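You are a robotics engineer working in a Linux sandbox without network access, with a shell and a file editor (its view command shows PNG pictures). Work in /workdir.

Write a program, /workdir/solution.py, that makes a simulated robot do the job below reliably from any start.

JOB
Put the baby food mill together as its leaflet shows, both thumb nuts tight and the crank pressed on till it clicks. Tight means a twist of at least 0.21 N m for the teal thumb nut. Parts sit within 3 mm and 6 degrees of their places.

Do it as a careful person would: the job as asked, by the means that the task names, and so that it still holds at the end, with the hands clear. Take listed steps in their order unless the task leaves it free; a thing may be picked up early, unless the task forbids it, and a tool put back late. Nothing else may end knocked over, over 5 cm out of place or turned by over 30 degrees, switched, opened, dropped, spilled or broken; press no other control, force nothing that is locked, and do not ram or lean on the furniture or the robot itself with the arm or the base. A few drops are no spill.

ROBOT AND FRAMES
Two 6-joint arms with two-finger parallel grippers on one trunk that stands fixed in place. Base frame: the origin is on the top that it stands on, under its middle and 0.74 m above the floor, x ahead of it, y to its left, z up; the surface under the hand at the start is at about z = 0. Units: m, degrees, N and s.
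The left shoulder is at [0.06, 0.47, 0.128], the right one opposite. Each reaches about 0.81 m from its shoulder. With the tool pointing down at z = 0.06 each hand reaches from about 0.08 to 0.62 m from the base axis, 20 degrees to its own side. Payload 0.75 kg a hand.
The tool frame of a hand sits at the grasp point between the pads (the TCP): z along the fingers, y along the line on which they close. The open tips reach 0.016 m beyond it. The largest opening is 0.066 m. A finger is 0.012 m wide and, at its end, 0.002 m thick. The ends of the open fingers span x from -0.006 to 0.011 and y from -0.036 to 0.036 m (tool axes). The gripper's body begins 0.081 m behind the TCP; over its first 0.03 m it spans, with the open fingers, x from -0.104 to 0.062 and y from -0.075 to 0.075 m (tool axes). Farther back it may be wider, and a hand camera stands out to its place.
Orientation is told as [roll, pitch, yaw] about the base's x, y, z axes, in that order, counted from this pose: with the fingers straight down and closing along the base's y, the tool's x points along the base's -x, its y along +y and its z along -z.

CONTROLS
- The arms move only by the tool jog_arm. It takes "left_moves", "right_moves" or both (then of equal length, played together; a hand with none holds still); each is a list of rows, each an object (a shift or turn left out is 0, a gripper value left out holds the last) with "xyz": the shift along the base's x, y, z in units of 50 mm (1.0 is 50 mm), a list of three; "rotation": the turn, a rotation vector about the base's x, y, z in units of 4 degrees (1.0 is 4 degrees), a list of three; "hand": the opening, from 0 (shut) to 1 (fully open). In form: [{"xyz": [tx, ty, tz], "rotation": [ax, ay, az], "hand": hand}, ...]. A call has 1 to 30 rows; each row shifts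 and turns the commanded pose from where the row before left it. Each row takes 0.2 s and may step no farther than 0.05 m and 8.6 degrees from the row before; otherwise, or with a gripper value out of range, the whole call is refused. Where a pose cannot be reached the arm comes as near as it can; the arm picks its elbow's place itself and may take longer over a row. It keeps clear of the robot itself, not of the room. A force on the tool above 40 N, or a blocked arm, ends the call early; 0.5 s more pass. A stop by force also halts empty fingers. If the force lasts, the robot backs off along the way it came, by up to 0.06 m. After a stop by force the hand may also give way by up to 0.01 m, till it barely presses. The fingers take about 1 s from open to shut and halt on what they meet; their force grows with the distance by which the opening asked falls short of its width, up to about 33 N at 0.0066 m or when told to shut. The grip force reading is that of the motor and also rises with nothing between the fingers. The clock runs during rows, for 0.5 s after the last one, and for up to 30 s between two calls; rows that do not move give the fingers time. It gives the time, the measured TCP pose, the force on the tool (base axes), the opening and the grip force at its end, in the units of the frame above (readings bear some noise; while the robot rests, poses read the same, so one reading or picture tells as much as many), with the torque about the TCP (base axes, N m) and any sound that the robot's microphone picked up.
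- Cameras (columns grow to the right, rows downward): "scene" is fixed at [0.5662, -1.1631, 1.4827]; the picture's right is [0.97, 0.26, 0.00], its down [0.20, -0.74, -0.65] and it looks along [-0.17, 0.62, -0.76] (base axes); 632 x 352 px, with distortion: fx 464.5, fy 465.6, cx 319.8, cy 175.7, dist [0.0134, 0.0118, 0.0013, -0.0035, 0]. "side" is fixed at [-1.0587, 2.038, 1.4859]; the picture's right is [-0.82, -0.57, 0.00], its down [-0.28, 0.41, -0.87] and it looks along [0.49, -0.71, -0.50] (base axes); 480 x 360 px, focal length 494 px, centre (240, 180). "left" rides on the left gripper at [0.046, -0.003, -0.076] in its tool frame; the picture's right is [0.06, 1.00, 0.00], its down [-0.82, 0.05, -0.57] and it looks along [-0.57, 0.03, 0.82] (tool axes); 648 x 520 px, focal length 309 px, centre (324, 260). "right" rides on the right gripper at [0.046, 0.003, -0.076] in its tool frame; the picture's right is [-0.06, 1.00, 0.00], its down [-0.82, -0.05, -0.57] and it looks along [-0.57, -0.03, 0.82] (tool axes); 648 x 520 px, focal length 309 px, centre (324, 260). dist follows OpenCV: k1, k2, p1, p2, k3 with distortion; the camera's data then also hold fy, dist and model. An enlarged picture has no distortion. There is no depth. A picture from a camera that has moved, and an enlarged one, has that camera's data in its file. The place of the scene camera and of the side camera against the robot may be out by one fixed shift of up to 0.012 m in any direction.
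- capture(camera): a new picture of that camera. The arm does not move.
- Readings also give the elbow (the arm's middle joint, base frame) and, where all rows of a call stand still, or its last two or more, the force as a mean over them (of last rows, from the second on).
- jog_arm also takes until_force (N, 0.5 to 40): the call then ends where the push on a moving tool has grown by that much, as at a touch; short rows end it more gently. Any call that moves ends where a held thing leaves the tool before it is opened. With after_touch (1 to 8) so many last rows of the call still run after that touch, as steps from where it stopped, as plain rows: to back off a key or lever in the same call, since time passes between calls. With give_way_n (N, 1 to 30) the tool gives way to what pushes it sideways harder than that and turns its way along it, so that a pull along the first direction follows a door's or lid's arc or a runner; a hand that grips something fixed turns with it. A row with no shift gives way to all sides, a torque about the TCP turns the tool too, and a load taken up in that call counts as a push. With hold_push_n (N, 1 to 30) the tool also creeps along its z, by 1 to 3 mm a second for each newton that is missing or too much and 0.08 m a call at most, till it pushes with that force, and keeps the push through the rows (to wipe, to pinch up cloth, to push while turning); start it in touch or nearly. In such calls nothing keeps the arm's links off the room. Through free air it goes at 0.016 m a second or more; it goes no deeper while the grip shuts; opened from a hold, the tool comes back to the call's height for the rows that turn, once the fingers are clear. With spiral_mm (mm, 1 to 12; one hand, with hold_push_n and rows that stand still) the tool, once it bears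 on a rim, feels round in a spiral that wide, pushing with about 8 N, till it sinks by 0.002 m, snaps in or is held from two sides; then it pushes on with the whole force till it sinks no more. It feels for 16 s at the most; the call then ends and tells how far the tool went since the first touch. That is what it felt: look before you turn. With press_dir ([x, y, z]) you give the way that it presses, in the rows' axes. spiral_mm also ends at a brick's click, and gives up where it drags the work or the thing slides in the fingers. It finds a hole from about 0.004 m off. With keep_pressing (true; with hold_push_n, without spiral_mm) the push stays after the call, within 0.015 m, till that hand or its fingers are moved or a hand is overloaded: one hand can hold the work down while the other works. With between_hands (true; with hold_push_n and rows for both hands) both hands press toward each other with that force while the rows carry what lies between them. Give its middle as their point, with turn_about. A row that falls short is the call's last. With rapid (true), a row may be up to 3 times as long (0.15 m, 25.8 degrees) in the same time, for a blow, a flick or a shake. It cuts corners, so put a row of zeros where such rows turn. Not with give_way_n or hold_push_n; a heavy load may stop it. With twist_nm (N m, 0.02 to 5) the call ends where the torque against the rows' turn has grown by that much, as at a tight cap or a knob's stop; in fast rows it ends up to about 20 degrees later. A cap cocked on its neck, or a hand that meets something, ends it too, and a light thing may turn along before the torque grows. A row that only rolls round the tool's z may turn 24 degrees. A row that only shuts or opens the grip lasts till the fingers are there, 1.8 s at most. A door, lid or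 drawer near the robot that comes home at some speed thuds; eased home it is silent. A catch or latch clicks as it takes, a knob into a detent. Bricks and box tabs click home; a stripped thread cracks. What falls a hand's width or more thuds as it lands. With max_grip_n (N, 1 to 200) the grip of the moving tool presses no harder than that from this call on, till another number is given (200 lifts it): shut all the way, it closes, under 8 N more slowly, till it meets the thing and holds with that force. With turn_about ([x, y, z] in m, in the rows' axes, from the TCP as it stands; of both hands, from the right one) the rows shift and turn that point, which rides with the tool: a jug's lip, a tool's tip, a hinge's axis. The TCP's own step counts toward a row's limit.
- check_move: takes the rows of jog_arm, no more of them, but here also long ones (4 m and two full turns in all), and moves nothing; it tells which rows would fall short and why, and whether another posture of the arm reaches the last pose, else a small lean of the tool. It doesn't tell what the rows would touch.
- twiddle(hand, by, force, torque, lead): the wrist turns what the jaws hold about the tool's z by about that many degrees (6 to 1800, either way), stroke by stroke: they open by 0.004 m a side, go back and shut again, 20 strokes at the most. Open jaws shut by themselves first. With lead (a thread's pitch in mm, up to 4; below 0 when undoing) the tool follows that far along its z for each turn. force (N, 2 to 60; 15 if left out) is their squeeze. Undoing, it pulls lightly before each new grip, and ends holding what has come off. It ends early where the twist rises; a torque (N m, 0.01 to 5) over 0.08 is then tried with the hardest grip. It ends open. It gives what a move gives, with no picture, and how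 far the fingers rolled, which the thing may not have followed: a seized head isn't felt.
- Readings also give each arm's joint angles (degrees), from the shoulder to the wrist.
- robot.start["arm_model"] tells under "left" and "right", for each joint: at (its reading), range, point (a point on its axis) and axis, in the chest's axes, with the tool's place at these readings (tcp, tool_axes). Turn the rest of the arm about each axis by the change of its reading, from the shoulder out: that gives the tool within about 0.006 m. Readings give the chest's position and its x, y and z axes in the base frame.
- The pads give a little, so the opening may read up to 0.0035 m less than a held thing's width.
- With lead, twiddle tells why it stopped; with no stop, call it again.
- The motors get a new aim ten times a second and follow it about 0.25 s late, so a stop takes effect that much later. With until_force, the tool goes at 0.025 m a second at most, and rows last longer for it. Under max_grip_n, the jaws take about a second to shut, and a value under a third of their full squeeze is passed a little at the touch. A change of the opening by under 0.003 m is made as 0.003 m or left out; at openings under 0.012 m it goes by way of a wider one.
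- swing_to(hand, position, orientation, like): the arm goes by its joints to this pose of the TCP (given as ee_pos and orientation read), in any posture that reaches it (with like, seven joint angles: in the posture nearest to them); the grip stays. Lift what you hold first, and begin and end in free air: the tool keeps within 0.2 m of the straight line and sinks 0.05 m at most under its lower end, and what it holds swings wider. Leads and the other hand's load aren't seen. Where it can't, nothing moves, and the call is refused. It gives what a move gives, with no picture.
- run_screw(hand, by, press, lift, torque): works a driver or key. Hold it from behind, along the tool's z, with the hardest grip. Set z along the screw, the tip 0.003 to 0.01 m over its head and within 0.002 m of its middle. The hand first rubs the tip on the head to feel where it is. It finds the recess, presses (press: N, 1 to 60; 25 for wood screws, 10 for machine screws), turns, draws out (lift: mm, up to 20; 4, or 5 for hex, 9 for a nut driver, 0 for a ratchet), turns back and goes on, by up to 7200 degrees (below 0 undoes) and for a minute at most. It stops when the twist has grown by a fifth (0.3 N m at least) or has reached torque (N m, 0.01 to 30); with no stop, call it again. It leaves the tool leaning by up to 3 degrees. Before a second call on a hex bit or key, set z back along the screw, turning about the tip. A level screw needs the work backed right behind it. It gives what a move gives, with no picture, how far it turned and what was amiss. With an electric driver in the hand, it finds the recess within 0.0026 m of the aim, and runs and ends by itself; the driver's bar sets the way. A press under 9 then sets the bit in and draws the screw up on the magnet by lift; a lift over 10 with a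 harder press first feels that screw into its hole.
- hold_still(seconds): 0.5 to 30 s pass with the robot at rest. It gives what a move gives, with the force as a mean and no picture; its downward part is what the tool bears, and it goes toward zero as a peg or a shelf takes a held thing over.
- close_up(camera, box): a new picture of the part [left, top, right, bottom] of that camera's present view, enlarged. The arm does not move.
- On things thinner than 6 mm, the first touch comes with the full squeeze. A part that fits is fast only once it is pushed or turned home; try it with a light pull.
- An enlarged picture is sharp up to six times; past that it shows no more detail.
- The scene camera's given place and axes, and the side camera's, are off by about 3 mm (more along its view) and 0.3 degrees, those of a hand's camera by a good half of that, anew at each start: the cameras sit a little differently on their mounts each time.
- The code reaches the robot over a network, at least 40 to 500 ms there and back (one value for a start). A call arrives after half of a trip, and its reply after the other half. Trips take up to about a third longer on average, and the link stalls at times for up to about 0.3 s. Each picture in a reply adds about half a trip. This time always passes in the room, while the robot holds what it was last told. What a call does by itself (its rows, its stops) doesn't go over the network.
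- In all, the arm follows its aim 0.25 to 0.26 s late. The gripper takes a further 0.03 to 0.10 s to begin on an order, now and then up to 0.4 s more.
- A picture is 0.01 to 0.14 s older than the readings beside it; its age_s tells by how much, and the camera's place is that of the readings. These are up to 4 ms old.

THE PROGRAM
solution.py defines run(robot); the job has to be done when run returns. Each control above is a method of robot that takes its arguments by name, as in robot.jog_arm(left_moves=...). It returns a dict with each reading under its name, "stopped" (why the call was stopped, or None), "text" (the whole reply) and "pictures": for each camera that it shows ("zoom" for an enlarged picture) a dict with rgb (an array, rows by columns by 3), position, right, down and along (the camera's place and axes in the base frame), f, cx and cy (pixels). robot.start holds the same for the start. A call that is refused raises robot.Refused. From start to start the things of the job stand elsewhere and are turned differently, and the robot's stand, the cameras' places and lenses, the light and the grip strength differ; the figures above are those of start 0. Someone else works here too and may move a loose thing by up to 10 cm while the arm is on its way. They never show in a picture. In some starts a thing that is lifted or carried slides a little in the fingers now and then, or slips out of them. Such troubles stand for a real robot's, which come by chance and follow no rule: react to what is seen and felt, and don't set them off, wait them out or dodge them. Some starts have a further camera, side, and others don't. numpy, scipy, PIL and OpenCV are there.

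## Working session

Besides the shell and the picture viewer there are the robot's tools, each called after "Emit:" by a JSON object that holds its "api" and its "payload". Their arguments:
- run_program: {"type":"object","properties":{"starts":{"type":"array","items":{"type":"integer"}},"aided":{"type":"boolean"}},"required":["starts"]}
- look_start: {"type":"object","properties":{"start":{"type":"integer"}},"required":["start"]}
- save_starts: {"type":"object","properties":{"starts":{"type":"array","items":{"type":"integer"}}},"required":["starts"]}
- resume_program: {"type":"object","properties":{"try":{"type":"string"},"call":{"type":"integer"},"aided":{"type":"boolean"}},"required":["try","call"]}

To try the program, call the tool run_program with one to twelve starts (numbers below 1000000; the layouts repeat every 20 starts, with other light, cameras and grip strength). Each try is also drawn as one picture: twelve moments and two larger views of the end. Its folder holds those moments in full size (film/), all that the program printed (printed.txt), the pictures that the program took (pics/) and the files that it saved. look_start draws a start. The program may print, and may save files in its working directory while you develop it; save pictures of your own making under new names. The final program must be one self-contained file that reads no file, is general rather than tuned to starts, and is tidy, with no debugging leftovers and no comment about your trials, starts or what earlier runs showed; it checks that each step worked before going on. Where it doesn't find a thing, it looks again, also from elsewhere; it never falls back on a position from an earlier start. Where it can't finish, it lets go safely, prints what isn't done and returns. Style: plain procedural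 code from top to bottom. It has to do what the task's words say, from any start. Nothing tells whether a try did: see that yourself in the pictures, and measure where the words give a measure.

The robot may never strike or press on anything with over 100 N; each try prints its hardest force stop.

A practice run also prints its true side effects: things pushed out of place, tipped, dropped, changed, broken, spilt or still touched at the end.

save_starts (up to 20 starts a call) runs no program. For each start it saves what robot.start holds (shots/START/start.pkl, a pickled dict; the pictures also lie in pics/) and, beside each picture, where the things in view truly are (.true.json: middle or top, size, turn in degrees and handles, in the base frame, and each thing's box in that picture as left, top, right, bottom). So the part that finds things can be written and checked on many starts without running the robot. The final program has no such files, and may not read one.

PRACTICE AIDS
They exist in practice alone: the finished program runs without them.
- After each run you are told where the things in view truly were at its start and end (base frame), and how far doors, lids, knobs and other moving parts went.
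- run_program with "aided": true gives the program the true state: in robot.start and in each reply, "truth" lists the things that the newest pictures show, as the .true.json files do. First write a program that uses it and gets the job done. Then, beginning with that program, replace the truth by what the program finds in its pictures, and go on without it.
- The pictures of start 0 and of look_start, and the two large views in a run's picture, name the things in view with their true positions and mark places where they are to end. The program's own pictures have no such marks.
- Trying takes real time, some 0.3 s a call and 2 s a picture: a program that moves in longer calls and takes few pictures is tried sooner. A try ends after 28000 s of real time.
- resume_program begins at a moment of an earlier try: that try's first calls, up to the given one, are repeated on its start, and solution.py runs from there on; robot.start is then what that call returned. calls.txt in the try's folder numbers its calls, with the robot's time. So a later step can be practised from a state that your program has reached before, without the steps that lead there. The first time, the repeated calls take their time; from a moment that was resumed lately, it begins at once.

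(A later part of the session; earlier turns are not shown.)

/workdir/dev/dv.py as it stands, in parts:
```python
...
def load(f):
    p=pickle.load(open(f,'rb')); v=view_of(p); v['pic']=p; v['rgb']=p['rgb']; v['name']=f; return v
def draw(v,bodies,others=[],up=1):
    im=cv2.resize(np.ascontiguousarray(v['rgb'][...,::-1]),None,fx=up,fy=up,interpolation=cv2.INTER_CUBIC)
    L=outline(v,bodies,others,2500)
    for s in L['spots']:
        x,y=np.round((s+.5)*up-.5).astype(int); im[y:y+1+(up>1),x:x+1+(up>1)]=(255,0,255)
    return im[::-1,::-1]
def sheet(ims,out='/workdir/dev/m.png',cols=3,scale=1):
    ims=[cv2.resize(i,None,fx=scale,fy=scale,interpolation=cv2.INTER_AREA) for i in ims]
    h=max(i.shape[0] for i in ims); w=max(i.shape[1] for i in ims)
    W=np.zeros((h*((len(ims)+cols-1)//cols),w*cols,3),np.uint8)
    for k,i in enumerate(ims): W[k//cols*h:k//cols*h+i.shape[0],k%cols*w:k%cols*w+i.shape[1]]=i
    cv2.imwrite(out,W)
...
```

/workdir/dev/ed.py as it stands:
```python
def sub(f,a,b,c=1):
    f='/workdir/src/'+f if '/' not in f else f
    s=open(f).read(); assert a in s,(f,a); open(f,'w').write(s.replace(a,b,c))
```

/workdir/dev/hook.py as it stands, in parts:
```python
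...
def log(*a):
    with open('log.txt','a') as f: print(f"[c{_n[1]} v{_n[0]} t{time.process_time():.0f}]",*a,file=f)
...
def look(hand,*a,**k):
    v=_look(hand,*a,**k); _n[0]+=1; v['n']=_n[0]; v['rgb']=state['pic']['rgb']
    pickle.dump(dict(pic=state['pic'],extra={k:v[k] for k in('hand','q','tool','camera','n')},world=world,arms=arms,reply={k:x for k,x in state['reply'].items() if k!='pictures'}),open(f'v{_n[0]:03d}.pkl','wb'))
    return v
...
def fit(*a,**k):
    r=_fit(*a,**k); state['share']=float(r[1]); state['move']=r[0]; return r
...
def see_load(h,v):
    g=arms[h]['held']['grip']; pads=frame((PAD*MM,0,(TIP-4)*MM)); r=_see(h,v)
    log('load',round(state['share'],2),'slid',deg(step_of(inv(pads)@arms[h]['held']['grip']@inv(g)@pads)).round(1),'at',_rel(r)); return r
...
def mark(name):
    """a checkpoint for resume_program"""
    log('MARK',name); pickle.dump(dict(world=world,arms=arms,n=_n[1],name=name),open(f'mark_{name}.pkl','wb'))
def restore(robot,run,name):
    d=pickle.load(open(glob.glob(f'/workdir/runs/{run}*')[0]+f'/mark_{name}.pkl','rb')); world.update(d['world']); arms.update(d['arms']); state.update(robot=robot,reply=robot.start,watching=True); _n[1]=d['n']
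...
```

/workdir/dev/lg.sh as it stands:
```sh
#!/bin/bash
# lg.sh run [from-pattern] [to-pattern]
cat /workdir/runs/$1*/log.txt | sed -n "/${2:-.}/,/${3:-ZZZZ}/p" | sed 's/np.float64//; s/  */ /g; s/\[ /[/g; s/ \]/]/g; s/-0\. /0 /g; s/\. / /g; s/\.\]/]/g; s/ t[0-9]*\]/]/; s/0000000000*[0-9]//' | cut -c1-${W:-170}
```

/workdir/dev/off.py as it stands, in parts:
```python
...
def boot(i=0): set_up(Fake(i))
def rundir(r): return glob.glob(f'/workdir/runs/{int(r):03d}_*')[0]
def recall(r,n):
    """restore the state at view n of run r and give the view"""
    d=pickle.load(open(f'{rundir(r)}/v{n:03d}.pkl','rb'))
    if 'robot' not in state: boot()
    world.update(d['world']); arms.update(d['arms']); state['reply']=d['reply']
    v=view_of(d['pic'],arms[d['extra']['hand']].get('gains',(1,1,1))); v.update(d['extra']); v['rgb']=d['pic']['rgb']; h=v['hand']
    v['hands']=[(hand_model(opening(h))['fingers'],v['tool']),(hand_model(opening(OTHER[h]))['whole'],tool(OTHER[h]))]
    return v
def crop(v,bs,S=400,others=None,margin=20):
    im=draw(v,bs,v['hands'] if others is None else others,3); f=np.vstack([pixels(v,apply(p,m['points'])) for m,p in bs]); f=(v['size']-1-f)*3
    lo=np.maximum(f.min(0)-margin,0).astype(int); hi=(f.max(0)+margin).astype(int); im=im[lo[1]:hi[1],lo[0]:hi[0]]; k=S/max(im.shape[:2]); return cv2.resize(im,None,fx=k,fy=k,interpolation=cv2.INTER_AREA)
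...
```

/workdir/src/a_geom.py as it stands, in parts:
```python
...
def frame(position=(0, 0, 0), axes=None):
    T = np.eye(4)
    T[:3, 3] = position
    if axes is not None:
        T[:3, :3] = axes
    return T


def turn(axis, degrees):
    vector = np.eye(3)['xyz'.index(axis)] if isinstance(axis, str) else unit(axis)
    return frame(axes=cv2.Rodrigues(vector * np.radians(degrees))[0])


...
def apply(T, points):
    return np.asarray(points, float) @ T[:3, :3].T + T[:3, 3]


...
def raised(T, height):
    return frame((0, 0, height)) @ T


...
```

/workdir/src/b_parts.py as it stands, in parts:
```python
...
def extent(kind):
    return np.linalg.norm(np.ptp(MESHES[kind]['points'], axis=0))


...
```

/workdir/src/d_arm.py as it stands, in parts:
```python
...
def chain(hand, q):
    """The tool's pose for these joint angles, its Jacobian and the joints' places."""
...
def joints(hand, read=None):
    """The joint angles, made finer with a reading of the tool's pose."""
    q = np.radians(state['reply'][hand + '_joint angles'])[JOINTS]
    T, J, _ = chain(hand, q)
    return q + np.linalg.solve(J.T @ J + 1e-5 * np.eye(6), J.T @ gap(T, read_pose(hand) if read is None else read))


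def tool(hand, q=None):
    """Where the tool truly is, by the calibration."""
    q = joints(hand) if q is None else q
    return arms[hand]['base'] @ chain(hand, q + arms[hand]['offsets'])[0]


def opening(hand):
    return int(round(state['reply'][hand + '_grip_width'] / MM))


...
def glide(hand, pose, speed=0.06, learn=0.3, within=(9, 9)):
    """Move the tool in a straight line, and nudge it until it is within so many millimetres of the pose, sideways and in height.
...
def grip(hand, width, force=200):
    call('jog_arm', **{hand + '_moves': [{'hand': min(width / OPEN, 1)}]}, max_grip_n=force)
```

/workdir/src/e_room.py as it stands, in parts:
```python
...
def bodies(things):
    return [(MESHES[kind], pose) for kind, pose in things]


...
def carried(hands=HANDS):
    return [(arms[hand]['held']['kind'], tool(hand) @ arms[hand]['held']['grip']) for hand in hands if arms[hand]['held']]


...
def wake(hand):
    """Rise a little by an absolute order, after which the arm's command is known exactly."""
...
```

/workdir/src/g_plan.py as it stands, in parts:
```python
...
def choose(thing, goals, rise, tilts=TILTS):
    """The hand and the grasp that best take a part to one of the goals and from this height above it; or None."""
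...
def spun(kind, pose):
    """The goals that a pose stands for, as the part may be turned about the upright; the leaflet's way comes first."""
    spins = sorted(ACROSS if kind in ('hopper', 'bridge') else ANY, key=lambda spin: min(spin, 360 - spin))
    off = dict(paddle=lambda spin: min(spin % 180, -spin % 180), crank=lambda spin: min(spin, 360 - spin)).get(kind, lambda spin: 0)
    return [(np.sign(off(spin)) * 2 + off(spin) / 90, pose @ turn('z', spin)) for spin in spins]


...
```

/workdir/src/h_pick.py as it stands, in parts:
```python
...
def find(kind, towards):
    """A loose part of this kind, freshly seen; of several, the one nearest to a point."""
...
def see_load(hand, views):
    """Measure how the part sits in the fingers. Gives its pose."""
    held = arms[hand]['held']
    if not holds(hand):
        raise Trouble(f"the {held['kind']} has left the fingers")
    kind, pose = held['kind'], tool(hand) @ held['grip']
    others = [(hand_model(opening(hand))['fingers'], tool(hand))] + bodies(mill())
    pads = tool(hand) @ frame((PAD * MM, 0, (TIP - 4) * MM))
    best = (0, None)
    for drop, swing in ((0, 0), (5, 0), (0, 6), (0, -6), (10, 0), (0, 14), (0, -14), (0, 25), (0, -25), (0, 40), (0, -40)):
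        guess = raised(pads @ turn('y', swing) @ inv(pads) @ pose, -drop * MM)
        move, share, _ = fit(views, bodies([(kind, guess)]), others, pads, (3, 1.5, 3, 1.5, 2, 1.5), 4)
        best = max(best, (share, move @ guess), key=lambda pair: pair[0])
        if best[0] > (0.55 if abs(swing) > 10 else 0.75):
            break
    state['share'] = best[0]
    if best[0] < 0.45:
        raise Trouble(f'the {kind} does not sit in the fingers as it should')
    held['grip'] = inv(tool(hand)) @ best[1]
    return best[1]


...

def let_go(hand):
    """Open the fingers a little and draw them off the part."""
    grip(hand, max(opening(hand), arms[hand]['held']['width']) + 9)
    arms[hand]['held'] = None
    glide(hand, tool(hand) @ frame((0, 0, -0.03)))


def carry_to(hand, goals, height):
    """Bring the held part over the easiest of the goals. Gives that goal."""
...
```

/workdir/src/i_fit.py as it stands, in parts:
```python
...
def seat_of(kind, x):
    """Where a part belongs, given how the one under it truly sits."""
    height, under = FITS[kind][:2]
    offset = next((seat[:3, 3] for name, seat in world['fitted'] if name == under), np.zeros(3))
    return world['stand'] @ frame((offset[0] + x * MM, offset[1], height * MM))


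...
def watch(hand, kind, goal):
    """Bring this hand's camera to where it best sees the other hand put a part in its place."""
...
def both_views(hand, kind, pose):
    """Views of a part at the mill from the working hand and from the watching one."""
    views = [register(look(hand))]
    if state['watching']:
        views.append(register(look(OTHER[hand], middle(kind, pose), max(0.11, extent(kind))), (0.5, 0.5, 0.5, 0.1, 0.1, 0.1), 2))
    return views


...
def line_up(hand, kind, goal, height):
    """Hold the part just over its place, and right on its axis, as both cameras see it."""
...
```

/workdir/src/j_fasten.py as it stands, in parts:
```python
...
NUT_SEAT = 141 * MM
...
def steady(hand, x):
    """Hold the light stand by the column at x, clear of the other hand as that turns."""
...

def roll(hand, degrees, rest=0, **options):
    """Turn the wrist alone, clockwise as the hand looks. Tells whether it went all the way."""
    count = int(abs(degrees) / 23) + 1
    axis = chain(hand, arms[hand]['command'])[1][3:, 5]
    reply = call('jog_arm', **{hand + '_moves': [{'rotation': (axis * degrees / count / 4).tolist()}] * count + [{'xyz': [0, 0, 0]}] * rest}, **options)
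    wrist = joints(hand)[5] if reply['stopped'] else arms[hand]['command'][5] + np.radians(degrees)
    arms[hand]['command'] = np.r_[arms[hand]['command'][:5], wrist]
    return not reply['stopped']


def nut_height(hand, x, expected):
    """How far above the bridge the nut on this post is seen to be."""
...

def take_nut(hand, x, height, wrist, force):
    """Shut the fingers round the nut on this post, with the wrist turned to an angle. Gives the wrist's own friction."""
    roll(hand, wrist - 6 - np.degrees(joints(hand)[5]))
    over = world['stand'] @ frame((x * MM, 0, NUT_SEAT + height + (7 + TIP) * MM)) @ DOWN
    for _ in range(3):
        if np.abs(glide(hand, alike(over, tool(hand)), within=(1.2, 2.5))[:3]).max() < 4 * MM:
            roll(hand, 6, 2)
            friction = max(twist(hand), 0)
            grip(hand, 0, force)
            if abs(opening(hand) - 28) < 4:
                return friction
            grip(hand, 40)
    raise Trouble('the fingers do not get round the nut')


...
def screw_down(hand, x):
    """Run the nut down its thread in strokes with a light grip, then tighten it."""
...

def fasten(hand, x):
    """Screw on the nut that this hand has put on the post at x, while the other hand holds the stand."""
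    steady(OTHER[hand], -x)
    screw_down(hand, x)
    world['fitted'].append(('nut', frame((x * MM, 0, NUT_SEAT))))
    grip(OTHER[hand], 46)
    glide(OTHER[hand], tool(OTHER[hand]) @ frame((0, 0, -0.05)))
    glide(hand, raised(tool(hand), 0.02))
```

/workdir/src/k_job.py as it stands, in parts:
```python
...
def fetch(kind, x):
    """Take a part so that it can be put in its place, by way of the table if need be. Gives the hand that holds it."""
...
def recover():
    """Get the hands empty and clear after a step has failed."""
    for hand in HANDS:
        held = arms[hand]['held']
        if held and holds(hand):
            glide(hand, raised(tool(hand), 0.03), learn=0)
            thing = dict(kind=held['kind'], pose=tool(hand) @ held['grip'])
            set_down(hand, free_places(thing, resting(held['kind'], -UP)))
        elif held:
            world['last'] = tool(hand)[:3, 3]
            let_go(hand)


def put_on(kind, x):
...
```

Emit:
{"api": "resume_program", "payload": {"try": "028_start0", "call": 397}}

```text
start 0: the program ran to its end; ended at 1509 s after 404 calls; force stops 0; side effects: mill stand is still touched; picture: runs/030_start0/film.png
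truly, at the start (base frame, m): food mill stand middle [0.295, 0.07, 0.077], turned -90.0 degrees; green catch cup middle [0.27, 0.27, 0.028], turned -90.0 degrees; orange mill hopper middle [0.385, 0.325, 0.033], turned -90.0 degrees; sieve disc middle [0.342, -0.337, 0.009], turned 27.0 degrees; yellow mill paddle middle [0.407, -0.293, 0.042], turned -91.0 degrees; green spacer sleeve middle [0.343, -0.248, 0.016], turned 99.0 degrees; cream mill bridge middle [0.26, -0.185, 0.01], turned -90.0 degrees; teal thumb nut middle [0.33, -0.185, 0.012], turned -90.0 degrees; teal thumb nut middle [0.08, -0.212, 0.008], turned -130.0 degrees; red mill crank middle [0.228, 0.437, 0.017], turned 125.0 degrees; paddle tray middle [0.335, -0.185, 0.01], turned -90.0 degrees; hopper tray middle [0.335, 0.325, 0.01], turned -90.0 degrees; food mill leaflet middle [0.599, 0.223, 0.133], turned -88.0 degrees
truly, at the end (base frame, m): food mill stand middle [0.158, 0.022, 0.112], turned -93.0 degrees; green catch cup middle [0.188, 0.016, 0.103], turned -105.0 degrees; orange mill hopper middle [0.135, 0.028, 0.114], turned -93.0 degrees; sieve disc middle [0.147, 0.025, 0.112], turned 86.0 degrees; yellow mill paddle middle [0.115, 0.032, 0.116], turned -94.0 degrees; cream mill bridge middle [0.102, 0.036, 0.119], turned -94.0 degrees; teal thumb nut middle [0.085, -0.005, 0.178], turned -103.0 degrees; teal thumb nut middle [0.084, 0.084, 0.064], turned -102.0 degrees; red mill crank middle [0.228, 0.437, 0.017], turned 125.0 degrees; hopper tray middle [0.335, 0.325, 0.01], turned -90.0 degrees; paddle tray middle [0.335, -0.185, 0.01], turned -90.0 degrees; food mill leaflet middle [0.599, 0.223, 0.133], turned -88.0 degrees
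Trying again: the nut does not go into its place.
Trying again: the nut does not come tight.
Trying again: the right hand was stopped on its way.
Trying again: the right hand was stopped on its way.
Trying again: the right hand was stopped on its way.
Trying again: the right hand was stopped on its way.
the nut could not be put in its place
```

```bash
cd /workdir; W=220 bash dev/lg.sh 030 | grep -v " grip . [04]" | tail -n +24 | grep -v "glide" 
```

```text
[c459 v9] roll 300 True 149.9 0.05 [70.9 -1.3 166.4] 0.0274
[c461 v10] nut_height 0.4 0.99
[c466 v10] jog_arm stopped in row 7 (right hand): the torque grew by the amount asked; the commanded pose is now the measured one
[c466 v10] roll 300 False -38.8 -0.05 [71.8 -1.3 164.1] 0.0286
[c476 v10] roll 2.5 True -38.1 0.07 [73.6 -0.5 165.5] 0.0276
[c477 v10] roll 2.5 True -35.4 0.06 [74 -0.6 165.7] 0.0276
[c478 v10] roll 2.5 True -33.0 0.09 [74.1 -0.7 165.6] 0.0274
[c479 v10] roll 2.5 True -30.3 0.06 [74.3 -0.8 165.6] 0.0271
[c480 v10] roll 2.5 True -28.0 0.15 [74.3 -0.8 165.6] 0.0271
[c481 v10] roll 2.5 True -25.9 0.17 [74.3 -0.9 165.6] 0.0271
[c482 v10] roll 2.5 True -23.5 0.12 [74.5 -1 165.7] 0.0269
[c483 v10] roll 2.5 True -20.8 0.17 [74.4 -1.1 165.7] 0.0269
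[c484 v10] roll 2.5 True -18.6 0.16 [74.2 -1.1 165.7] 0.0269
[c485 v10] roll 2.5 True -16.2 0.2 [74.1 -1.3 165.5] 0.0269
[c486 v10] roll 2.5 True -13.6 0.2 [74.1 -1.5 165.6] 0.0269
[c487 v10] roll 2.5 True -11.6 0.2 [74 -1.6 165.7] 0.0269
[c488 v10] roll 2.5 True -9.0 0.24 [73.8 -1.7 165.7] 0.0269
[c489 v10] roll 2.5 True -6.7 0.3 [73.6 -1.7 165.9] 0.0266
[c490 v10] roll 2.5 True -4.5 0.31 [73.4 -1.6 165.8] 0.0266
[c491 v10] roll 2.5 True -1.8 0.32 [73.1 -2.9 166.8] 0.0266
[c492 v10] roll 2.5 True 0.5 0.38 [73.2 -2.2 165.8] 0.0269
[c493 v10] roll 2.5 True 2.4 0.43 [73.3 -2.2 165.7] 0.0269
[c497 v10] MARK nut2
[c500 v11] inspect nut True 0.81 [84 -215 8] up [0.01 -0.02 1]
[c500 v11] choose nut None
[c500 v11] choose nut ('right', (0.0), 'w', 29, 49, 'tilt', 0, [-0.0, -2.5, 5.0])
[c503 v12] sharpen 0.94 [83.8 -214.5 7.3] [0 -0.01 1]
[c505 v13] sharpen 0.92 [84 -214.7 7.3] [-0.01 -0.01 1]
[c509 v14] load 0.91 slid [-0.1 0.3 0.3 0.6 0.5 -0.1] at [285.4 -214.1 26.5 -1 -0.9 88.8]
[c511 v15] load 0.96 slid [-0.3 -0.2 0.2 0.2 -0.4 -0.1] at [89.3 -149.8 20 0.4 0 74.9]
[c514 v15] grip r 38 -> 38.6 0.0
[c517 v16] inspect nut True 0.9 [147 -21 8] up [-0.01 -0.01 1]
[c517 v16] choose nut ('left', (0.1), 'w', 29, 49, 'tilt', 0, [-0.6, 2.4, 5.0])
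[c521 v17] sharpen 0.99 [145.9 -19.8 8.5] [0 -0.01 1]
[c523 v18] sharpen 0.97 [146 -19.5 8.5] [0 0 1]
[c527 v19] load 0.96 slid [-0.3 0.3 -0.1 -0.1 0.7 0.1] at [88.4 -150.4 28.6 0.8 0.7 87.7]
[c529 v20] load 0.89 slid [0.1 -0.2 -0.1 0.3 0.4 -0.1] at [-71.6 0.9 167.7 -0.4 0.4 104.8]
[c531 v21] register r 0.77 [-2.2 -2.5 -2.1 -0.3 -0.3 -0.4]
[c532 v22] register l 0.96 [-1.4 0.2 0.6 -0.4 -0.3 -0]
[c533 v23] register r 0.84 [-0.8 0.8 0.3 0 0.1 0]
[c533 v23] load 0.72 slid [0.6 0 -0.8 0.2 -2.8 0.2] at [-70.3 -0.2 168.2 -1.2 -2.7 104.7]
[c539 v25] load 0.73 slid [-0.3 0.4 1.1 0 -5.5 0.1] at [-69.4 0.8 157.3 -2.5 -6.7 104.4]
[c543 v27] load 0.67 slid [0.5 0 -1.5 -0.4 7.6 0.3] at [-72.5 -0.7 158.8 3.5 8 103.9]
[c549 v29] load 0.69 slid [-0.4 -0.4 0.6 0.5 -2.5 0.3] at [-73.6 -1 156.6 -0.8 -1.5 103.8]
[c555 v31] load 0.7 slid [0.2 0.7 -0.2 -0.1 1.7 0.5] at [-71.3 0.7 159.3 1 0.7 103.2]
[c562 v32] register l 0.97 [-1.3 -0.1 0.2 0 0 -0.1]
[c563 v33] load 0.71 slid [-0.3 0.4 -0.4 -0.8 -2.6 0.6] at [-70.7 0.4 154.7 -0.2 -2.3 102.6]
[c566 v35] load 0.71 slid [-0.3 -0.6 0.8 1 -5.8 0.2] at [-70.5 -0.5 157.3 -3.7 -5.8 102.3]
[c570 v37] load 0.61 slid [0.4 0 -1 0.1 7 0.5] at [-73.5 -0.8 159.4 2.5 7.4 101.9]
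[c576 v39] load 0.68 slid [-0.4 -0.4 1 0.5 -6.2 0.3] at [-72.2 -1.1 157.8 -2.9 -5.3 101.4]
[c582 v41] load 0.63 slid [0.4 0 -0.8 0.3 6.7 0.2] at [-71.6 0.1 160.5 2.2 6.5 101.4]
[c593 v43] load 0.73 slid [-0.2 0.5 0 -0.3 0.9 0.1] at [-72.1 0.7 158.6 0.7 0.8 101.6]
[c598 v43] !! insert the nut does not go into its place
[c601 v44] load 0.96 slid [-0.3 0.2 0.7 -0.7 0.3 0.6] at [87.4 -150.7 21.3 0.1 -0.2 74.8]
[c604 v44] grip l 38 -> 37.699999999999996 0.0
[c608 v45] inspect nut True 0.92 [147 -23 8] up [0.01 -0.02 1]
[c608 v45] choose nut ('left', (0.1), 'w', 29, 49, 'tilt', 0, [-0.6, 2.4, 5.0])
[c612 v46] sharpen 1.0 [146.4 -22 7.8] [0 -0.01 1]
[c614 v47] sharpen 1.0 [146 -22 8.6] [-0.01 -0.01 1]
[c618 v48] load 0.97 slid [0.1 0.5 0.5 -0.1 0.7 0] at [88.7 -151.1 28.6 -0.3 0.9 91.1]
[c620 v49] load 0.98 slid [0.1 -0.2 -0.1 0.4 -0.1 0.1] at [-72.3 -2.2 169 -0.3 -0.1 104.9]
[c622 v50] register r 0.76 [-0.2 0.2 -2.5 -0.2 -0.1 0]
[c623 v51] register l 0.95 [1.2 3.4 0.5 -0.4 -0.3 0.7]
[c624 v52] load 0.76 slid [0.4 0 -0.6 0.4 -5.2 -0.1] at [-68.8 -3.1 169.5 -2.4 -5.7 105.5]
[c630 v54] load 0.65 slid [-0.2 -0.1 0.7 0.3 -4.6 0.2] at [-69.7 2 159.9 -2.6 -6.1 105.1]
[c636 v56] load 0.66 slid [0.3 -0.3 -1.2 0.4 8.5 0.1] at [-71.4 -1.2 159.5 3.3 9.6 104.8]
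[c640 v58] load 0.69 slid [-0.7 0 -0.3 0 3.6 0.1] at [-72.2 -0.1 157 1.8 4.5 105.1]
[c644 v60] load 0.71 slid [-0.4 0.1 0.1 -0.1 -1 0] at [-71.5 -0.4 156.7 -0.1 -0.8 105.1]
[c651 v62] load 0.71 slid [0.1 0.2 0.1 0.3 0.7 0] at [-71.4 -1.6 149.9 -0.3 0.7 104.9]
[c652 v62] grip l 38 -> 38.199999999999996 0.0
[c657 v63] register r 0.68 [1.6 4.4 -0.7 -0.1 -0.3 0.6]
[c659 v64] register r 0.86 [-0.7 0.7 1.1 -0.6 -0.3 0.9]
[c665 v65] nut_height 8.4 0.91
[c670 v65] jog_arm stopped in row 3 (left hand): the torque grew by the amount asked; the commanded pose is now the measured one
[c670 v65] roll 300 False -137.5 0.04 [-69.7 1.4 174.8] 0.0281
[c673 v66] nut_height 9.1 0.93
[c680 v66] roll 300 True 149.9 -0.01 [-69.8 -2.1 175.7] 0.0286
[c682 v67] nut_height 8.0 0.99
[c689 v67] roll 300 True 150.8 0.02 [-71.5 -1.4 172.6] 0.029
[c691 v68] nut_height 7.6 0.91
[c696 v68] roll 300 True 149.9 0.07 [-70.3 -1.8 170.9] 0.0276
[c698 v69] nut_height 7.9 0.88
[c703 v69] roll 300 True 150.4 -0.01 [-71.7 -1.1 173] 0.0293
[c705 v70] nut_height 7.9 0.98
[c710 v70] roll 300 True 150.3 0.02 [-71.5 -1.3 174.1] 0.0274
[c712 v71] nut_height 7.9 0.96
[c717 v71] roll 300 True 149.6 0.03 [-70.5 -1.7 171.7] 0.029
[c719 v72] nut_height 7.4 0.91
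[c724 v72] roll 300 True 150.5 0.03 [-71.7 -1.6 171.1] 0.029
[c726 v73] nut_height 7.8 0.98
[c731 v73] roll 300 True 150.6 -0.01 [-71 -1.7 172.5] 0.0276
[c733 v74] nut_height 7.9 0.97
[c738 v74] roll 300 True 150.3 0.04 [-71 -1.6 172.7] 0.0293
[c740 v75] nut_height 7.7 0.94
[c745 v75] roll 300 True 150.4 0.0 [-71.4 -1.3 172.8] 0.0278
[c747 v76] nut_height 7.5 0.89
[c752 v76] roll 300 True 150.1 0.0 [-70.5 -1.2 173.2] 0.0288
[c754 v77] nut_height 7.9 0.98
[c759 v77] roll 300 True 150.7 0.01 [-71 -1.6 172.8] 0.029
[c761 v78] nut_height 7.7 0.97
[c767 v78] roll 300 True 150.6 0.02 [-69.1 -1.5 171.6] 0.0274
[c769 v79] nut_height 7.8 0.91
[c774 v79] roll 300 True 150.2 0.03 [-69.9 -1.5 172.7] 0.0293
[c776 v80] nut_height 7.7 0.91
[c781 v80] roll 300 True 149.9 0.01 [-70.2 -1.5 171.2] 0.0283
[c783 v81] nut_height 7.9 0.92
[c788 v81] roll 300 True 151.0 -0.01 [-70.2 -1.9 172] 0.0283
[c790 v82] nut_height 8.0 0.98
[c795 v82] roll 300 True 150.6 0.02 [-70.2 -1.6 173.1] 0.0293
[c798 v82] jog_arm stops so far: 1 stopped in row 5 (right hand): the arm was blocked; the commanded pose is now the measured one
[c798 v82] !! travel the right hand was stopped on its way
[c799 v82] jog_arm stops so far: 2 stopped in row 7 (right hand): the arm was blocked; the commanded pose is now the measured one
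[c799 v82] !! travel the right hand was stopped on its way
[c800 v82] jog_arm stops so far: 3 stopped in row 13 (right hand): the arm was blocked; the commanded pose is now the measured one
[c800 v82] !! travel the right hand was stopped on its way
[c801 v82] jog_arm stops so far: 4 stopped in row 7 (right hand): the arm was blocked; the commanded pose is now the measured one
[c801 v82] !! travel the right hand was stopped on its way
```

```bash
cd /workdir/dev; cat > q1.py <<'E'
exec(open('/workdir/dev/off.py').read())
ims=[]
for n in (24,25,26,27,28,29,61,62):
    v=recall(30,n)
    ims.append(crop(v,bodies(carried()),330,margin=150))
for n in (65,66,70,82):
    v=recall(30,n)
    ims.append(crop(v,bodies([('nut',world['stand']@frame((-.072,0,.149)))]),330,margin=100))
sheet(ims,cols=4)
E
python q1.py
```

```text
(no output)
```

View /workdir/dev/m.png

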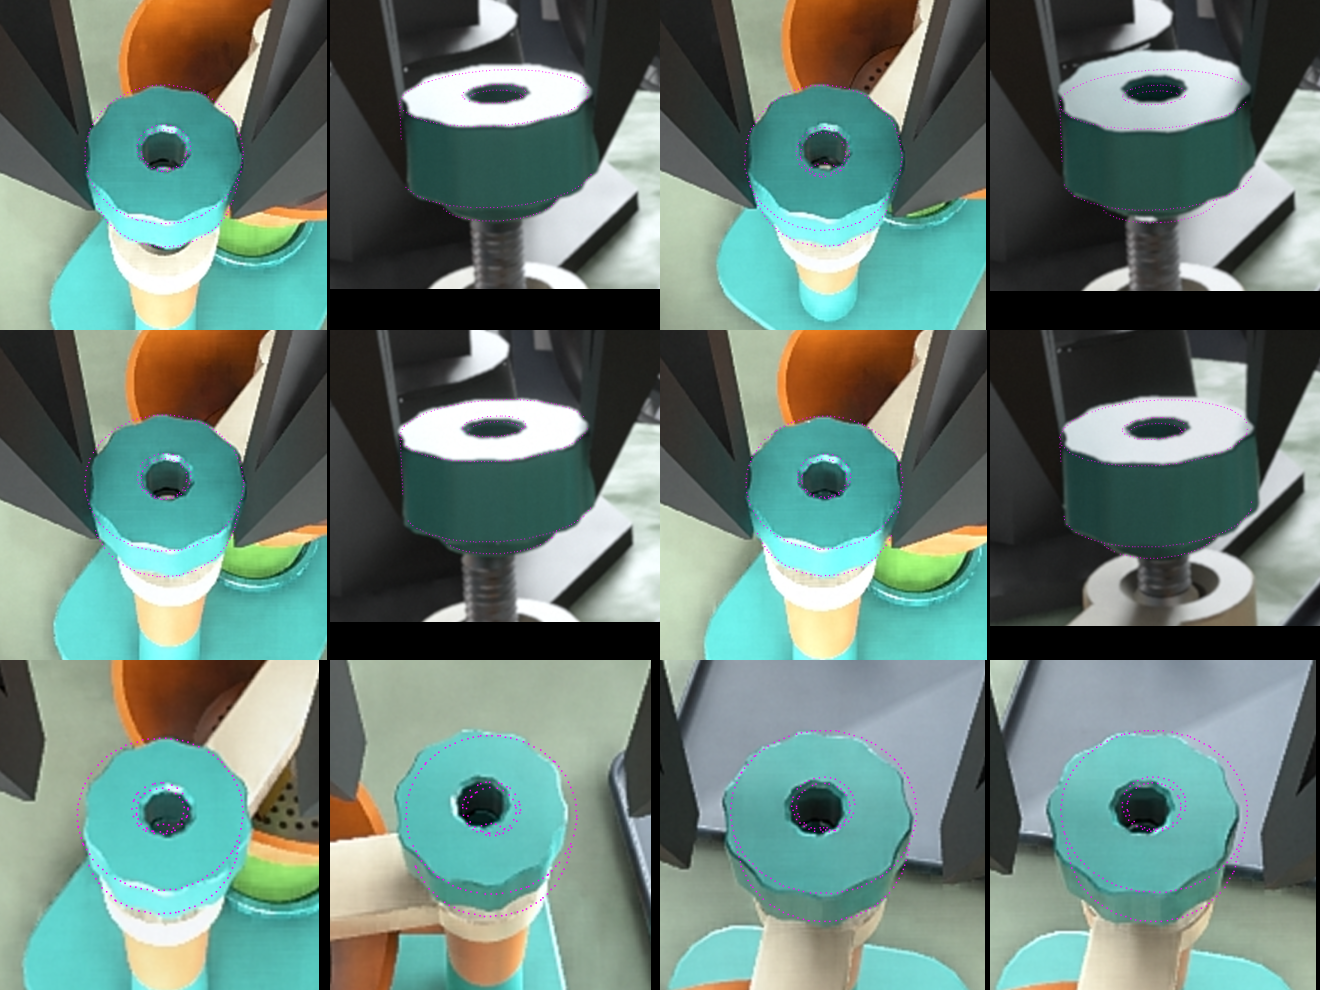

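```bash
cd /workdir; cat >> dev/hook.py <<'E'
def restore_view(robot,run,n,calls):
    d=pickle.load(open(glob.glob(f'/workdir/runs/{run}*')[0]+f'/v{n:03d}.pkl','rb')); world.update(d['world']); arms.update(d['arms']); state.update(robot=robot,reply=robot.start,watching=True); _n[1]=calls
E
cat > solution.py <<'E'
exec(open('/workdir/dev/hook.py').read())
def run(robot):
    try: job(robot)
    except Trouble as e: print(e)
def job(robot):
    restore_view(robot,'030',68,691)
    hand='left'; x=-POST; height=8*MM
    for k in range(4):
        height = nut_height(hand, x, height)
        take_nut(hand, x, height, -STROKE, 14)
        free = roll(hand, 2 * STROKE, twist_nm=0.12, hold_push_n=3)
        log(state['reply']['left_wrist_force'])
        grip(hand, 40)
        wake(hand)
    nut_height(hand, x, height)
E
```

```text
(no output)
```

Emit:
{"api": "resume_program", "payload": {"try": "030_start0", "call": 691}}

```text
start 0: the program ran to its end; ended at 1336 s after 37 calls; force stops 0; side effects: mill stand is still touched; picture: runs/031_start0/film.png
truly, at the start (base frame, m): food mill stand middle [0.295, 0.07, 0.077], turned -90.0 degrees; green catch cup middle [0.27, 0.27, 0.028], turned -90.0 degrees; orange mill hopper middle [0.385, 0.325, 0.033], turned -90.0 degrees; sieve disc middle [0.342, -0.337, 0.009], turned 27.0 degrees; yellow mill paddle middle [0.407, -0.293, 0.042], turned -91.0 degrees; green spacer sleeve middle [0.343, -0.248, 0.016], turned 99.0 degrees; cream mill bridge middle [0.26, -0.185, 0.01], turned -90.0 degrees; teal thumb nut middle [0.33, -0.185, 0.012], turned -90.0 degrees; teal thumb nut middle [0.08, -0.212, 0.008], turned -130.0 degrees; red mill crank middle [0.228, 0.437, 0.017],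 turned 125.0 degrees; paddle tray middle [0.335, -0.185, 0.01], turned -90.0 degrees; hopper tray middle [0.335, 0.325, 0.01], turned -90.0 degrees; food mill leaflet middle [0.599, 0.223, 0.133], turned -88.0 degrees
truly, at the end (base frame, m): food mill stand middle [0.295, 0.073, 0.077], turned -90.0 degrees; green catch cup middle [0.296, 0.073, 0.042], turned -91.0 degrees; orange mill hopper middle [0.296, 0.073, 0.101], turned -90.0 degrees; sieve disc middle [0.296, 0.074, 0.088], turned 91.0 degrees; cream mill bridge middle [0.295, 0.073, 0.135], turned -91.0 degrees; teal thumb nut middle [0.295, 0.001, 0.149], turned -139.0 degrees; teal thumb nut middle [0.296, 0.145, 0.156], turned -163.0 degrees; red mill crank middle [0.228, 0.437, 0.017], turned 125.0 degrees; paddle tray middle [0.335, -0.185, 0.01], turned -90.0 degrees; hopper tray middle [0.335, 0.325, 0.01], turned -90.0 degrees; food mill leaflet middle [0.599, 0.223, 0.133], turned -88.0 degrees; birch play board middle [0.295, 0.07, -0.365], turned 90.0 degrees
```

```bash
cd /workdir; W=250 bash dev/lg.sh 031 | grep -v " grip . [04]"
```

```text
[c692 v1] nut_height 7.6 0.89
[c696 v1] glide l [-0.3 -1.1 0.9 0 0 0.1] F [-1 2 -1]
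[c699 v1] roll 300 True 150.1 0.02 [-70.3 -1.4 171.5] 0.0274
[c699 v1] [-1.8, 1.7, 4.3]
[c702 v2] nut_height 8.0 0.92
[c706 v2] glide l [-0.2 0.3 -1.7 0.2 -0.2 -0] F [1 0 0]
[c709 v2] roll 300 True 150.0 -0.02 [-70.4 -1.5 173.4] 0.0293
[c709 v2] [0.4, -0.1, 7.2]
[c712 v3] nut_height 8.4 0.95
[c714 v3] glide l [-0.8 -0.1 -0.4 0 -0.1 -0] F [0 0 -0]
[c717 v3] roll 300 True 150.4 -0.02 [-68.3 -0.3 172.3] 0.0274
[c717 v3] [1.0, -1.9, 5.4]
[c720 v4] nut_height 8.4 1.0
[c722 v4] glide l [-0.2 0.6 -0.9 -0.1 0.1 -0] F [0 0 -0]
[c725 v4] roll 300 True 149.3 -0.03 [-69.3 -1.6 172.9] 0.0283
[c725 v4] [-1.4, 0.4, 4.7]
[c728 v5] nut_height 8.0 0.92
```

```bash
cd /workdir/dev; cat > q1.py <<'E'
exec(open('/workdir/dev/off.py').read())
boot()
for h in HANDS:
    T,J,_=chain(h,joints(h)); print(h,J[3:,5]@T[:3,2])
E
python q1.py; cat > e1.py <<'E'
from ed import sub
sub('j_fasten.py','''def roll(hand, degrees, rest=0, **options):
    """Turn the wrist alone, clockwise as the hand looks. Tells whether it went all the way."""
    count = int(abs(degrees) / 23) + 1
    axis = chain(hand, arms[hand]['command'])[1][3:, 5]
''','''def wrist(hand):
    """The wrist's angle, clockwise as the hand looks."""
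    return -SIDE[hand] * np.degrees(joints(hand)[5])


def roll(hand, degrees, rest=0, **options):
    """Turn the wrist alone, clockwise as the hand looks. Tells whether it went all the way."""
    count = int(abs(degrees) / 23) + 1
    axis = -SIDE[hand] * chain(hand, arms[hand]['command'])[1][3:, 5]
''')
sub('j_fasten.py',"""    wrist = joints(hand)[5] if reply['stopped'] else arms[hand]['command'][5] + np.radians(degrees)
    arms[hand]['command'] = np.r_[arms[hand]['command'][:5], wrist]
""","""    last = joints(hand)[5] if reply['stopped'] else arms[hand]['command'][5] - SIDE[hand] * np.radians(degrees)
    arms[hand]['command'] = np.r_[arms[hand]['command'][:5], last]
""")
sub('j_fasten.py',"def take_nut(hand, x, height, wrist, force):","def take_nut(hand, x, height, start, force):")
sub('j_fasten.py',"roll(hand, wrist - 6 - np.degrees(joints(hand)[5]))","roll(hand, start - 6 - wrist(hand))")
s=open('/workdir/src/j_fasten.py').read()
s=s[:s.index('def fasten')]+'''def fasten(hand, x):
    """Screw on the nut that this hand has put on the post at x, while the other hand holds the stand."""
    steady(OTHER[hand], -x)
    screw_down(hand, x)
    world['fitted'].append(('nut', frame((x * MM, 0, NUT_SEAT))))
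    let_go(OTHER[hand], 46, 0.05)
    glide(hand, raised(tool(hand), 0.02))
'''
open('/workdir/src/j_fasten.py','w').write(s)
sub('h_pick.py','''def let_go(hand):
    """Open the fingers a little and draw them off the part."""
    grip(hand, max(opening(hand), arms[hand]['held']['width']) + 9)
    arms[hand]['held'] = None
    glide(hand, tool(hand) @ frame((0, 0, -0.03)))
''','''def let_go(hand, width=0, back=0.03):
    """Open the fingers a little and draw them off what they held."""
    grip(hand, max(opening(hand) + 11, width))
    arms[hand]['held'] = None
    glide(hand, tool(hand) @ frame((0, 0, -back)))
''')
sub('k_job.py',"""        elif held:
            world['last'] = tool(hand)[:3, 3]
            let_go(hand)
""","""        elif held or state['reply'][hand + '_grasp_force'] > 4:
            world['last'] = tool(hand)[:3, 3]
            let_go(hand, 46)
""")
sub('h_pick.py','''    best = (0, None)
    for drop, swing in ((0, 0), (5, 0), (0, 6), (0, -6), (10, 0), (0, 14), (0, -14), (0, 25), (0, -25), (0, 40), (0, -40)):
        guess = raised(pads @ turn('y', swing) @ inv(pads) @ pose, -drop * MM)
        move, share, _ = fit(views, bodies([(kind, guess)]), others, pads, (3, 1.5, 3, 1.5, 2, 1.5), 4)
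        best = max(best, (share, move @ guess), key=lambda pair: pair[0])
        if best[0] > (0.55 if abs(swing) > 10 else 0.75):
            break
    state['share'] = best[0]
    if best[0] < 0.45:
''','''    lean = 2 if extent(kind) > 0.06 else 0.02
    move, share, _ = fit(views, bodies([(kind, pose)]), others, pads, (3, 1.5, 3, lean, lean, lean), 4)
    best = (share, move @ pose)
    for drop, swing in ((0, 0), (5, 0), (0, 6), (0, -6), (10, 0), (0, 14), (0, -14), (0, 25), (0, -25), (0, 40), (0, -40)):
        if best[0] > (0.5 if abs(swing) > 10 else 0.75):
            break
        guess = raised(pads @ turn('y', swing) @ inv(pads) @ pose, -drop * MM)
        move, share, _ = fit(views, bodies([(kind, guess)]), others, pads, (3, 1.5, 3, 2, 2, 2), 4)
        best = max(best, (share - 0.12, move @ guess), key=lambda pair: pair[0])
    state['share'] = best[0]
    if best[0] < 0.4:
''')
E
python e1.py; cd ..; cat > solution.py <<'E'
exec(open('/workdir/dev/hook.py').read())
def run(robot):
    try: job(robot)
    except Trouble as e: print(e)
def job(robot):
    restore(robot,'030','nut2')
    put_on('nut',-POST)
    mark('crank')
    world['wanted']=['crank']
    thing=find('crank',world['stand'][:3,3])
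    mark('seen')
E
```

```text
left -0.9999996873530375
right 0.9999996713608521
```

Emit:
{"api": "resume_program", "payload": {"try": "030_start0", "call": 497}}

```text
start 0: the program ran to its end; ended at 1202 s after 142 calls; force stops 0; side effects: none; picture: runs/032_start0/film.png
truly, at the start (base frame, m): food mill stand middle [0.295, 0.07, 0.077], turned -90.0 degrees; green catch cup middle [0.27, 0.27, 0.028], turned -90.0 degrees; orange mill hopper middle [0.385, 0.325, 0.033], turned -90.0 degrees; sieve disc middle [0.342, -0.337, 0.009], turned 27.0 degrees; yellow mill paddle middle [0.407, -0.293, 0.042], turned -91.0 degrees; green spacer sleeve middle [0.343, -0.248, 0.016], turned 99.0 degrees; cream mill bridge middle [0.26, -0.185, 0.01], turned -90.0 degrees; teal thumb nut middle [0.33, -0.185, 0.012], turned -90.0 degrees; teal thumb nut middle [0.08, -0.212, 0.008], turned -130.0 degrees; red mill crank middle [0.228, 0.437, 0.017], turned 125.0 degrees; paddle tray middle [0.335, -0.185, 0.01], turned -90.0 degrees; hopper tray middle [0.335, 0.325, 0.01], turned -90.0 degrees; food mill leaflet middle [0.599, 0.223, 0.133], turned -88.0 degrees
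truly, at the end (base frame, m): food mill stand middle [0.296, 0.071, 0.077], turned -91.0 degrees; green catch cup middle [0.296, 0.071, 0.042], turned -91.0 degrees; orange mill hopper middle [0.296, 0.072, 0.1], turned -91.0 degrees; sieve disc middle [0.297, 0.073, 0.087], turned 90.0 degrees; yellow mill paddle middle [0.297, 0.072, 0.121], turned -92.0 degrees; green spacer sleeve middle [0.297, 0.073, 0.115], turned 142.0 degrees; cream mill bridge middle [0.296, 0.072, 0.135], turned -91.0 degrees; teal thumb nut middle [0.295, -0.001, 0.149], turned -140.0 degrees; teal thumb nut middle [0.297, 0.143, 0.149], turned -140.0 degrees; red mill crank middle [0.228, 0.437, 0.017], turned 125.0 degrees; hopper tray middle [0.335, 0.325, 0.01], turned -90.0 degrees; paddle tray middle [0.335, -0.185, 0.01], turned -90.0 degrees; food mill leaflet middle [0.599, 0.223, 0.133], turned -88.0 degrees
```

```bash
cd /workdir; W=200 bash dev/lg.sh 032 | grep -v " grip . [04]\|glide\|roll 2.5\|sharpen" | tail -n +7
```

```text
[c519 v6] inspect nut True 0.91 [146 -21 7] up [-0.01 -0.02 1]
[c519 v6] choose nut ('left', (0.1), 'w', 29, 49, 'tilt', 0, [-0.6, 2.4, 5.0])
[c532 v9] load 0.92 slid [-0.8 1.1 -0.3 0 0 0] at [88.6 -151.4 28.2 0.6 -0.5 89.6]
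[c534 v10] load 0.94 slid [0 0.2 0.4 0 0 -0] at [-71.4 -0.4 167.2 0 0 105.4]
[c536 v11] register r 0.79 [-2.4 -2.8 -2.2 -0.2 -0.4 -0.3]
[c537 v12] register l 0.92 [-1.6 0.5 0.5 -0.4 -0.4 0]
[c538 v13] register r 0.89 [-0.8 0.9 0.4 0 0.1 0]
[c538 v13] load 0.69 slid [0.7 0 -1 0 0 0] at [-69.4 -1.7 168.4 0.5 -0.2 105.4]
[c543 v15] load 0.67 slid [-0.5 -0.2 -0.2 0 0 0] at [-72 0.8 158.7 0.3 -0.3 105.4]
[c550 v17] load 0.7 slid [0.3 -0.1 0.3 0 0 0] at [-71.3 -1.5 149.8 0 -0.2 105.3]
[c551 v17] grip l 38 -> 37.9 0.0
[c556 v18] register r 0.72 [-0.9 0.7 0.1 0 0.1 -0.1]
[c563 v20] nut_height 8.4 0.97
[c569 v20] roll 300 True -150.2 0.02 [-70.1 -0.9 172.3] 0.0274
[c571 v21] nut_height 7.9 0.97
[c576 v21] roll 300 True -150.4 0.04 [-70.8 -1.9 172.2] 0.029
[c578 v22] nut_height 7.2 0.96
[c583 v22] roll 300 True -150.5 0.02 [-71.2 -2.4 169.8] 0.0288
[c585 v23] nut_height 6.0 0.9
[c590 v23] roll 300 True -150.3 0.05 [-71.2 -2.3 168] 0.0274
[c592 v24] nut_height 5.0 0.98
[c597 v24] roll 300 True -150.6 0.01 [-70.9 -2.2 168.1] 0.0293
[c599 v25] nut_height 4.3 0.98
[c604 v25] roll 300 True -150.4 0.05 [-71.4 -3.1 167.1] 0.0274
[c606 v26] nut_height 3.1 0.98
[c611 v26] roll 300 True -149.9 0.03 [-71 -2.2 166.8] 0.029
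[c613 v27] nut_height 1.8 0.98
[c618 v27] jog_arm stopped in row 7 (left hand): the torque grew by the amount asked; the commanded pose is now the measured one
[c618 v27] roll 300 False 36.7 -0.18 [-71.2 -1.3 164.7] 0.0276
[c636 v27] MARK crank
[c639 v28] inspect crank True 0.81 [232 435 17] up [0.01 1 0.02]
[c639 v28] MARK seen
```

```bash
cd /workdir; bash dev/lg.sh 032 | grep "roll 2.5" | awk '{printf "%s ",$7}'; echo; cd dev; cat > q1.py <<'E'
exec(open('/workdir/dev/off.py').read())
v=recall(32,28)
d=pickle.load(open(rundir(32)+'/mark_seen.pkl','rb')); world.update(d['world'])
th=[t for t in world['loose'] if t['kind']=='crank'][0]
print(th['pose'], [(k,p[:2,3],np.degrees(np.arctan2(p[1,0],p[0,0]))) for k,p in world['trays']])
z=apply(th['pose'],MESHES['crank']['points']); print('lowest',z[:,2].min())
sheet([crop(v,bodies([('crank',th['pose'])]),520,margin=200), cv2.resize(draw(v,bodies(world['trays']),v['hands']),None,fx=1,fy=1)],cols=2)
t0=time.time(); p=choose(th,spun('crank',seat_of('crank',0)),0.036); print(p and (p['hand'],p['cost']),time.time()-t0)
E
python q1.py
```

```text
0.18 0.25 0.34 0.36 0.35 0.37 0.47 
[[-0.57 -0.01  0.82  0.22]
 [ 0.82 -0.02  0.57  0.41]
 [ 0.01  1.    0.02  0.02]
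 [ 0.    0.    0.    1.  ]] [('right tray', array([ 0.34, -0.19]), np.float64(0.0)), ('left tray', array([0.34, 0.32]), np.float64(0.0))]
lowest 0.0033431125637388703
('left', np.float64(7.360659725892378)) 5.081243515014648
```

View /workdir/dev/m.png

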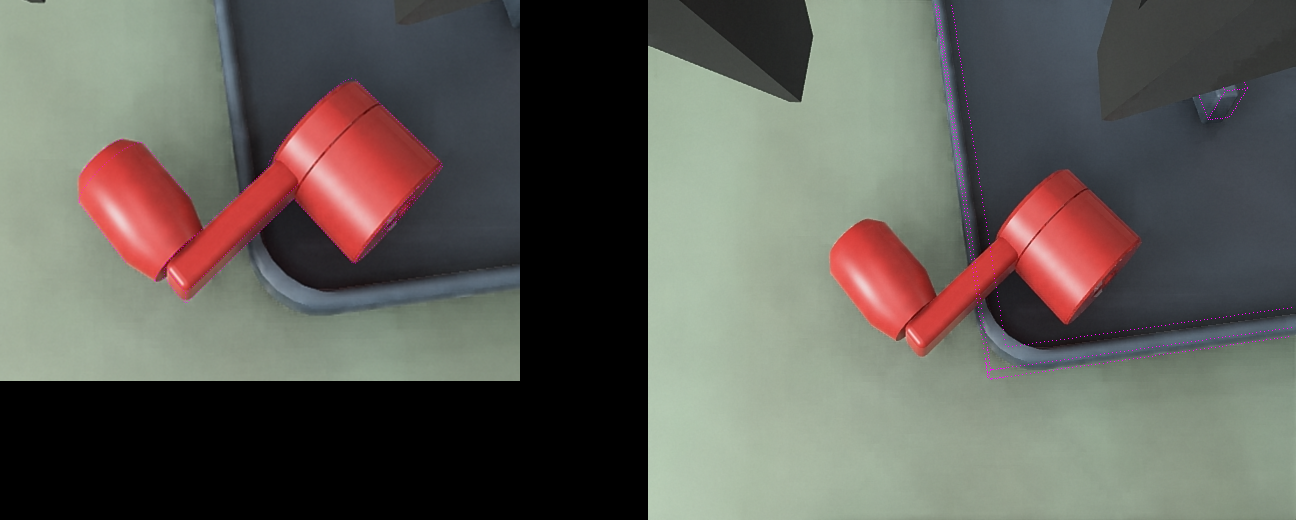

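```bash
cd /workdir; cat > solution.py <<'E'
exec(open('/workdir/dev/hook.py').read())
def run(robot):
    try: job(robot)
    except Trouble as e: print(e)
def job(robot):
    restore(robot,'032','crank')
    world['wanted']=['crank']
    x=0; kind='crank'
    hand=fetch(kind,x)
    _, _, first, entry, stages = FITS[kind]
    spin = inv(world['stand']) @ carry_to(hand, spun(kind, seat_of(kind, x)), first * MM)
    see_load(hand, [look(hand)])
    watch(OTHER[hand], kind, world['stand'] @ spin)
    goal = world['stand'] @ spin
    goal = line_up(hand, kind, goal, (entry + 4.5) * MM)
    mark('hover')
    g=arms[hand]['held']['grip']
    for h in (12,8,5,2):
        glide(hand,raised(goal,h*MM)@inv(g),0.03,0,(9,1.5))
        see_load(hand, both_views(hand, kind, goal))
        mark(f'h{h}')
E
```

```text
(no output)
```

Emit:
{"api": "resume_program", "payload": {"try": "032_start0", "call": 636}}

```text
start 0: the program ran to its end; ended at 1266 s after 39 calls; force stops 0; side effects: mill crank is still touched; picture: runs/033_start0/film.png
truly, at the start (base frame, m): food mill stand middle [0.295, 0.07, 0.077], turned -90.0 degrees; green catch cup middle [0.27, 0.27, 0.028], turned -90.0 degrees; orange mill hopper middle [0.385, 0.325, 0.033], turned -90.0 degrees; sieve disc middle [0.342, -0.337, 0.009], turned 27.0 degrees; yellow mill paddle middle [0.407, -0.293, 0.042], turned -91.0 degrees; green spacer sleeve middle [0.343, -0.248, 0.016], turned 99.0 degrees; cream mill bridge middle [0.26, -0.185, 0.01], turned -90.0 degrees; teal thumb nut middle [0.33, -0.185, 0.012], turned -90.0 degrees; teal thumb nut middle [0.08, -0.212, 0.008], turned -130.0 degrees; red mill crank middle [0.228, 0.437, 0.017], turned 125.0 degrees;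 paddle tray middle [0.335, -0.185, 0.01], turned -90.0 degrees; hopper tray middle [0.335, 0.325, 0.01], turned -90.0 degrees; food mill leaflet middle [0.599, 0.223, 0.133], turned -88.0 degrees
truly, at the end (base frame, m): food mill stand middle [0.296, 0.071, 0.077], turned -91.0 degrees; green catch cup middle [0.296, 0.071, 0.042], turned -91.0 degrees; orange mill hopper middle [0.296, 0.072, 0.1], turned -91.0 degrees; sieve disc middle [0.297, 0.071, 0.087], turned 91.0 degrees; yellow mill paddle middle [0.297, 0.071, 0.121], turned -90.0 degrees; green spacer sleeve middle [0.297, 0.071, 0.116], turned 144.0 degrees; cream mill bridge middle [0.296, 0.072, 0.135], turned -91.0 degrees; teal thumb nut middle [0.295, -0.001, 0.149], turned -139.0 degrees; teal thumb nut middle [0.297, 0.143, 0.149], turned -140.0 degrees; red mill crank middle [0.31, 0.08, 0.169], turned 30.0 degrees; hopper tray middle [0.335, 0.325, 0.01], turned -90.0 degrees; food mill leaflet middle [0.599, 0.223, 0.133], turned -88.0 degrees; paddle tray middle [0.335, -0.185, 0.01], turned -90.0 degrees
```

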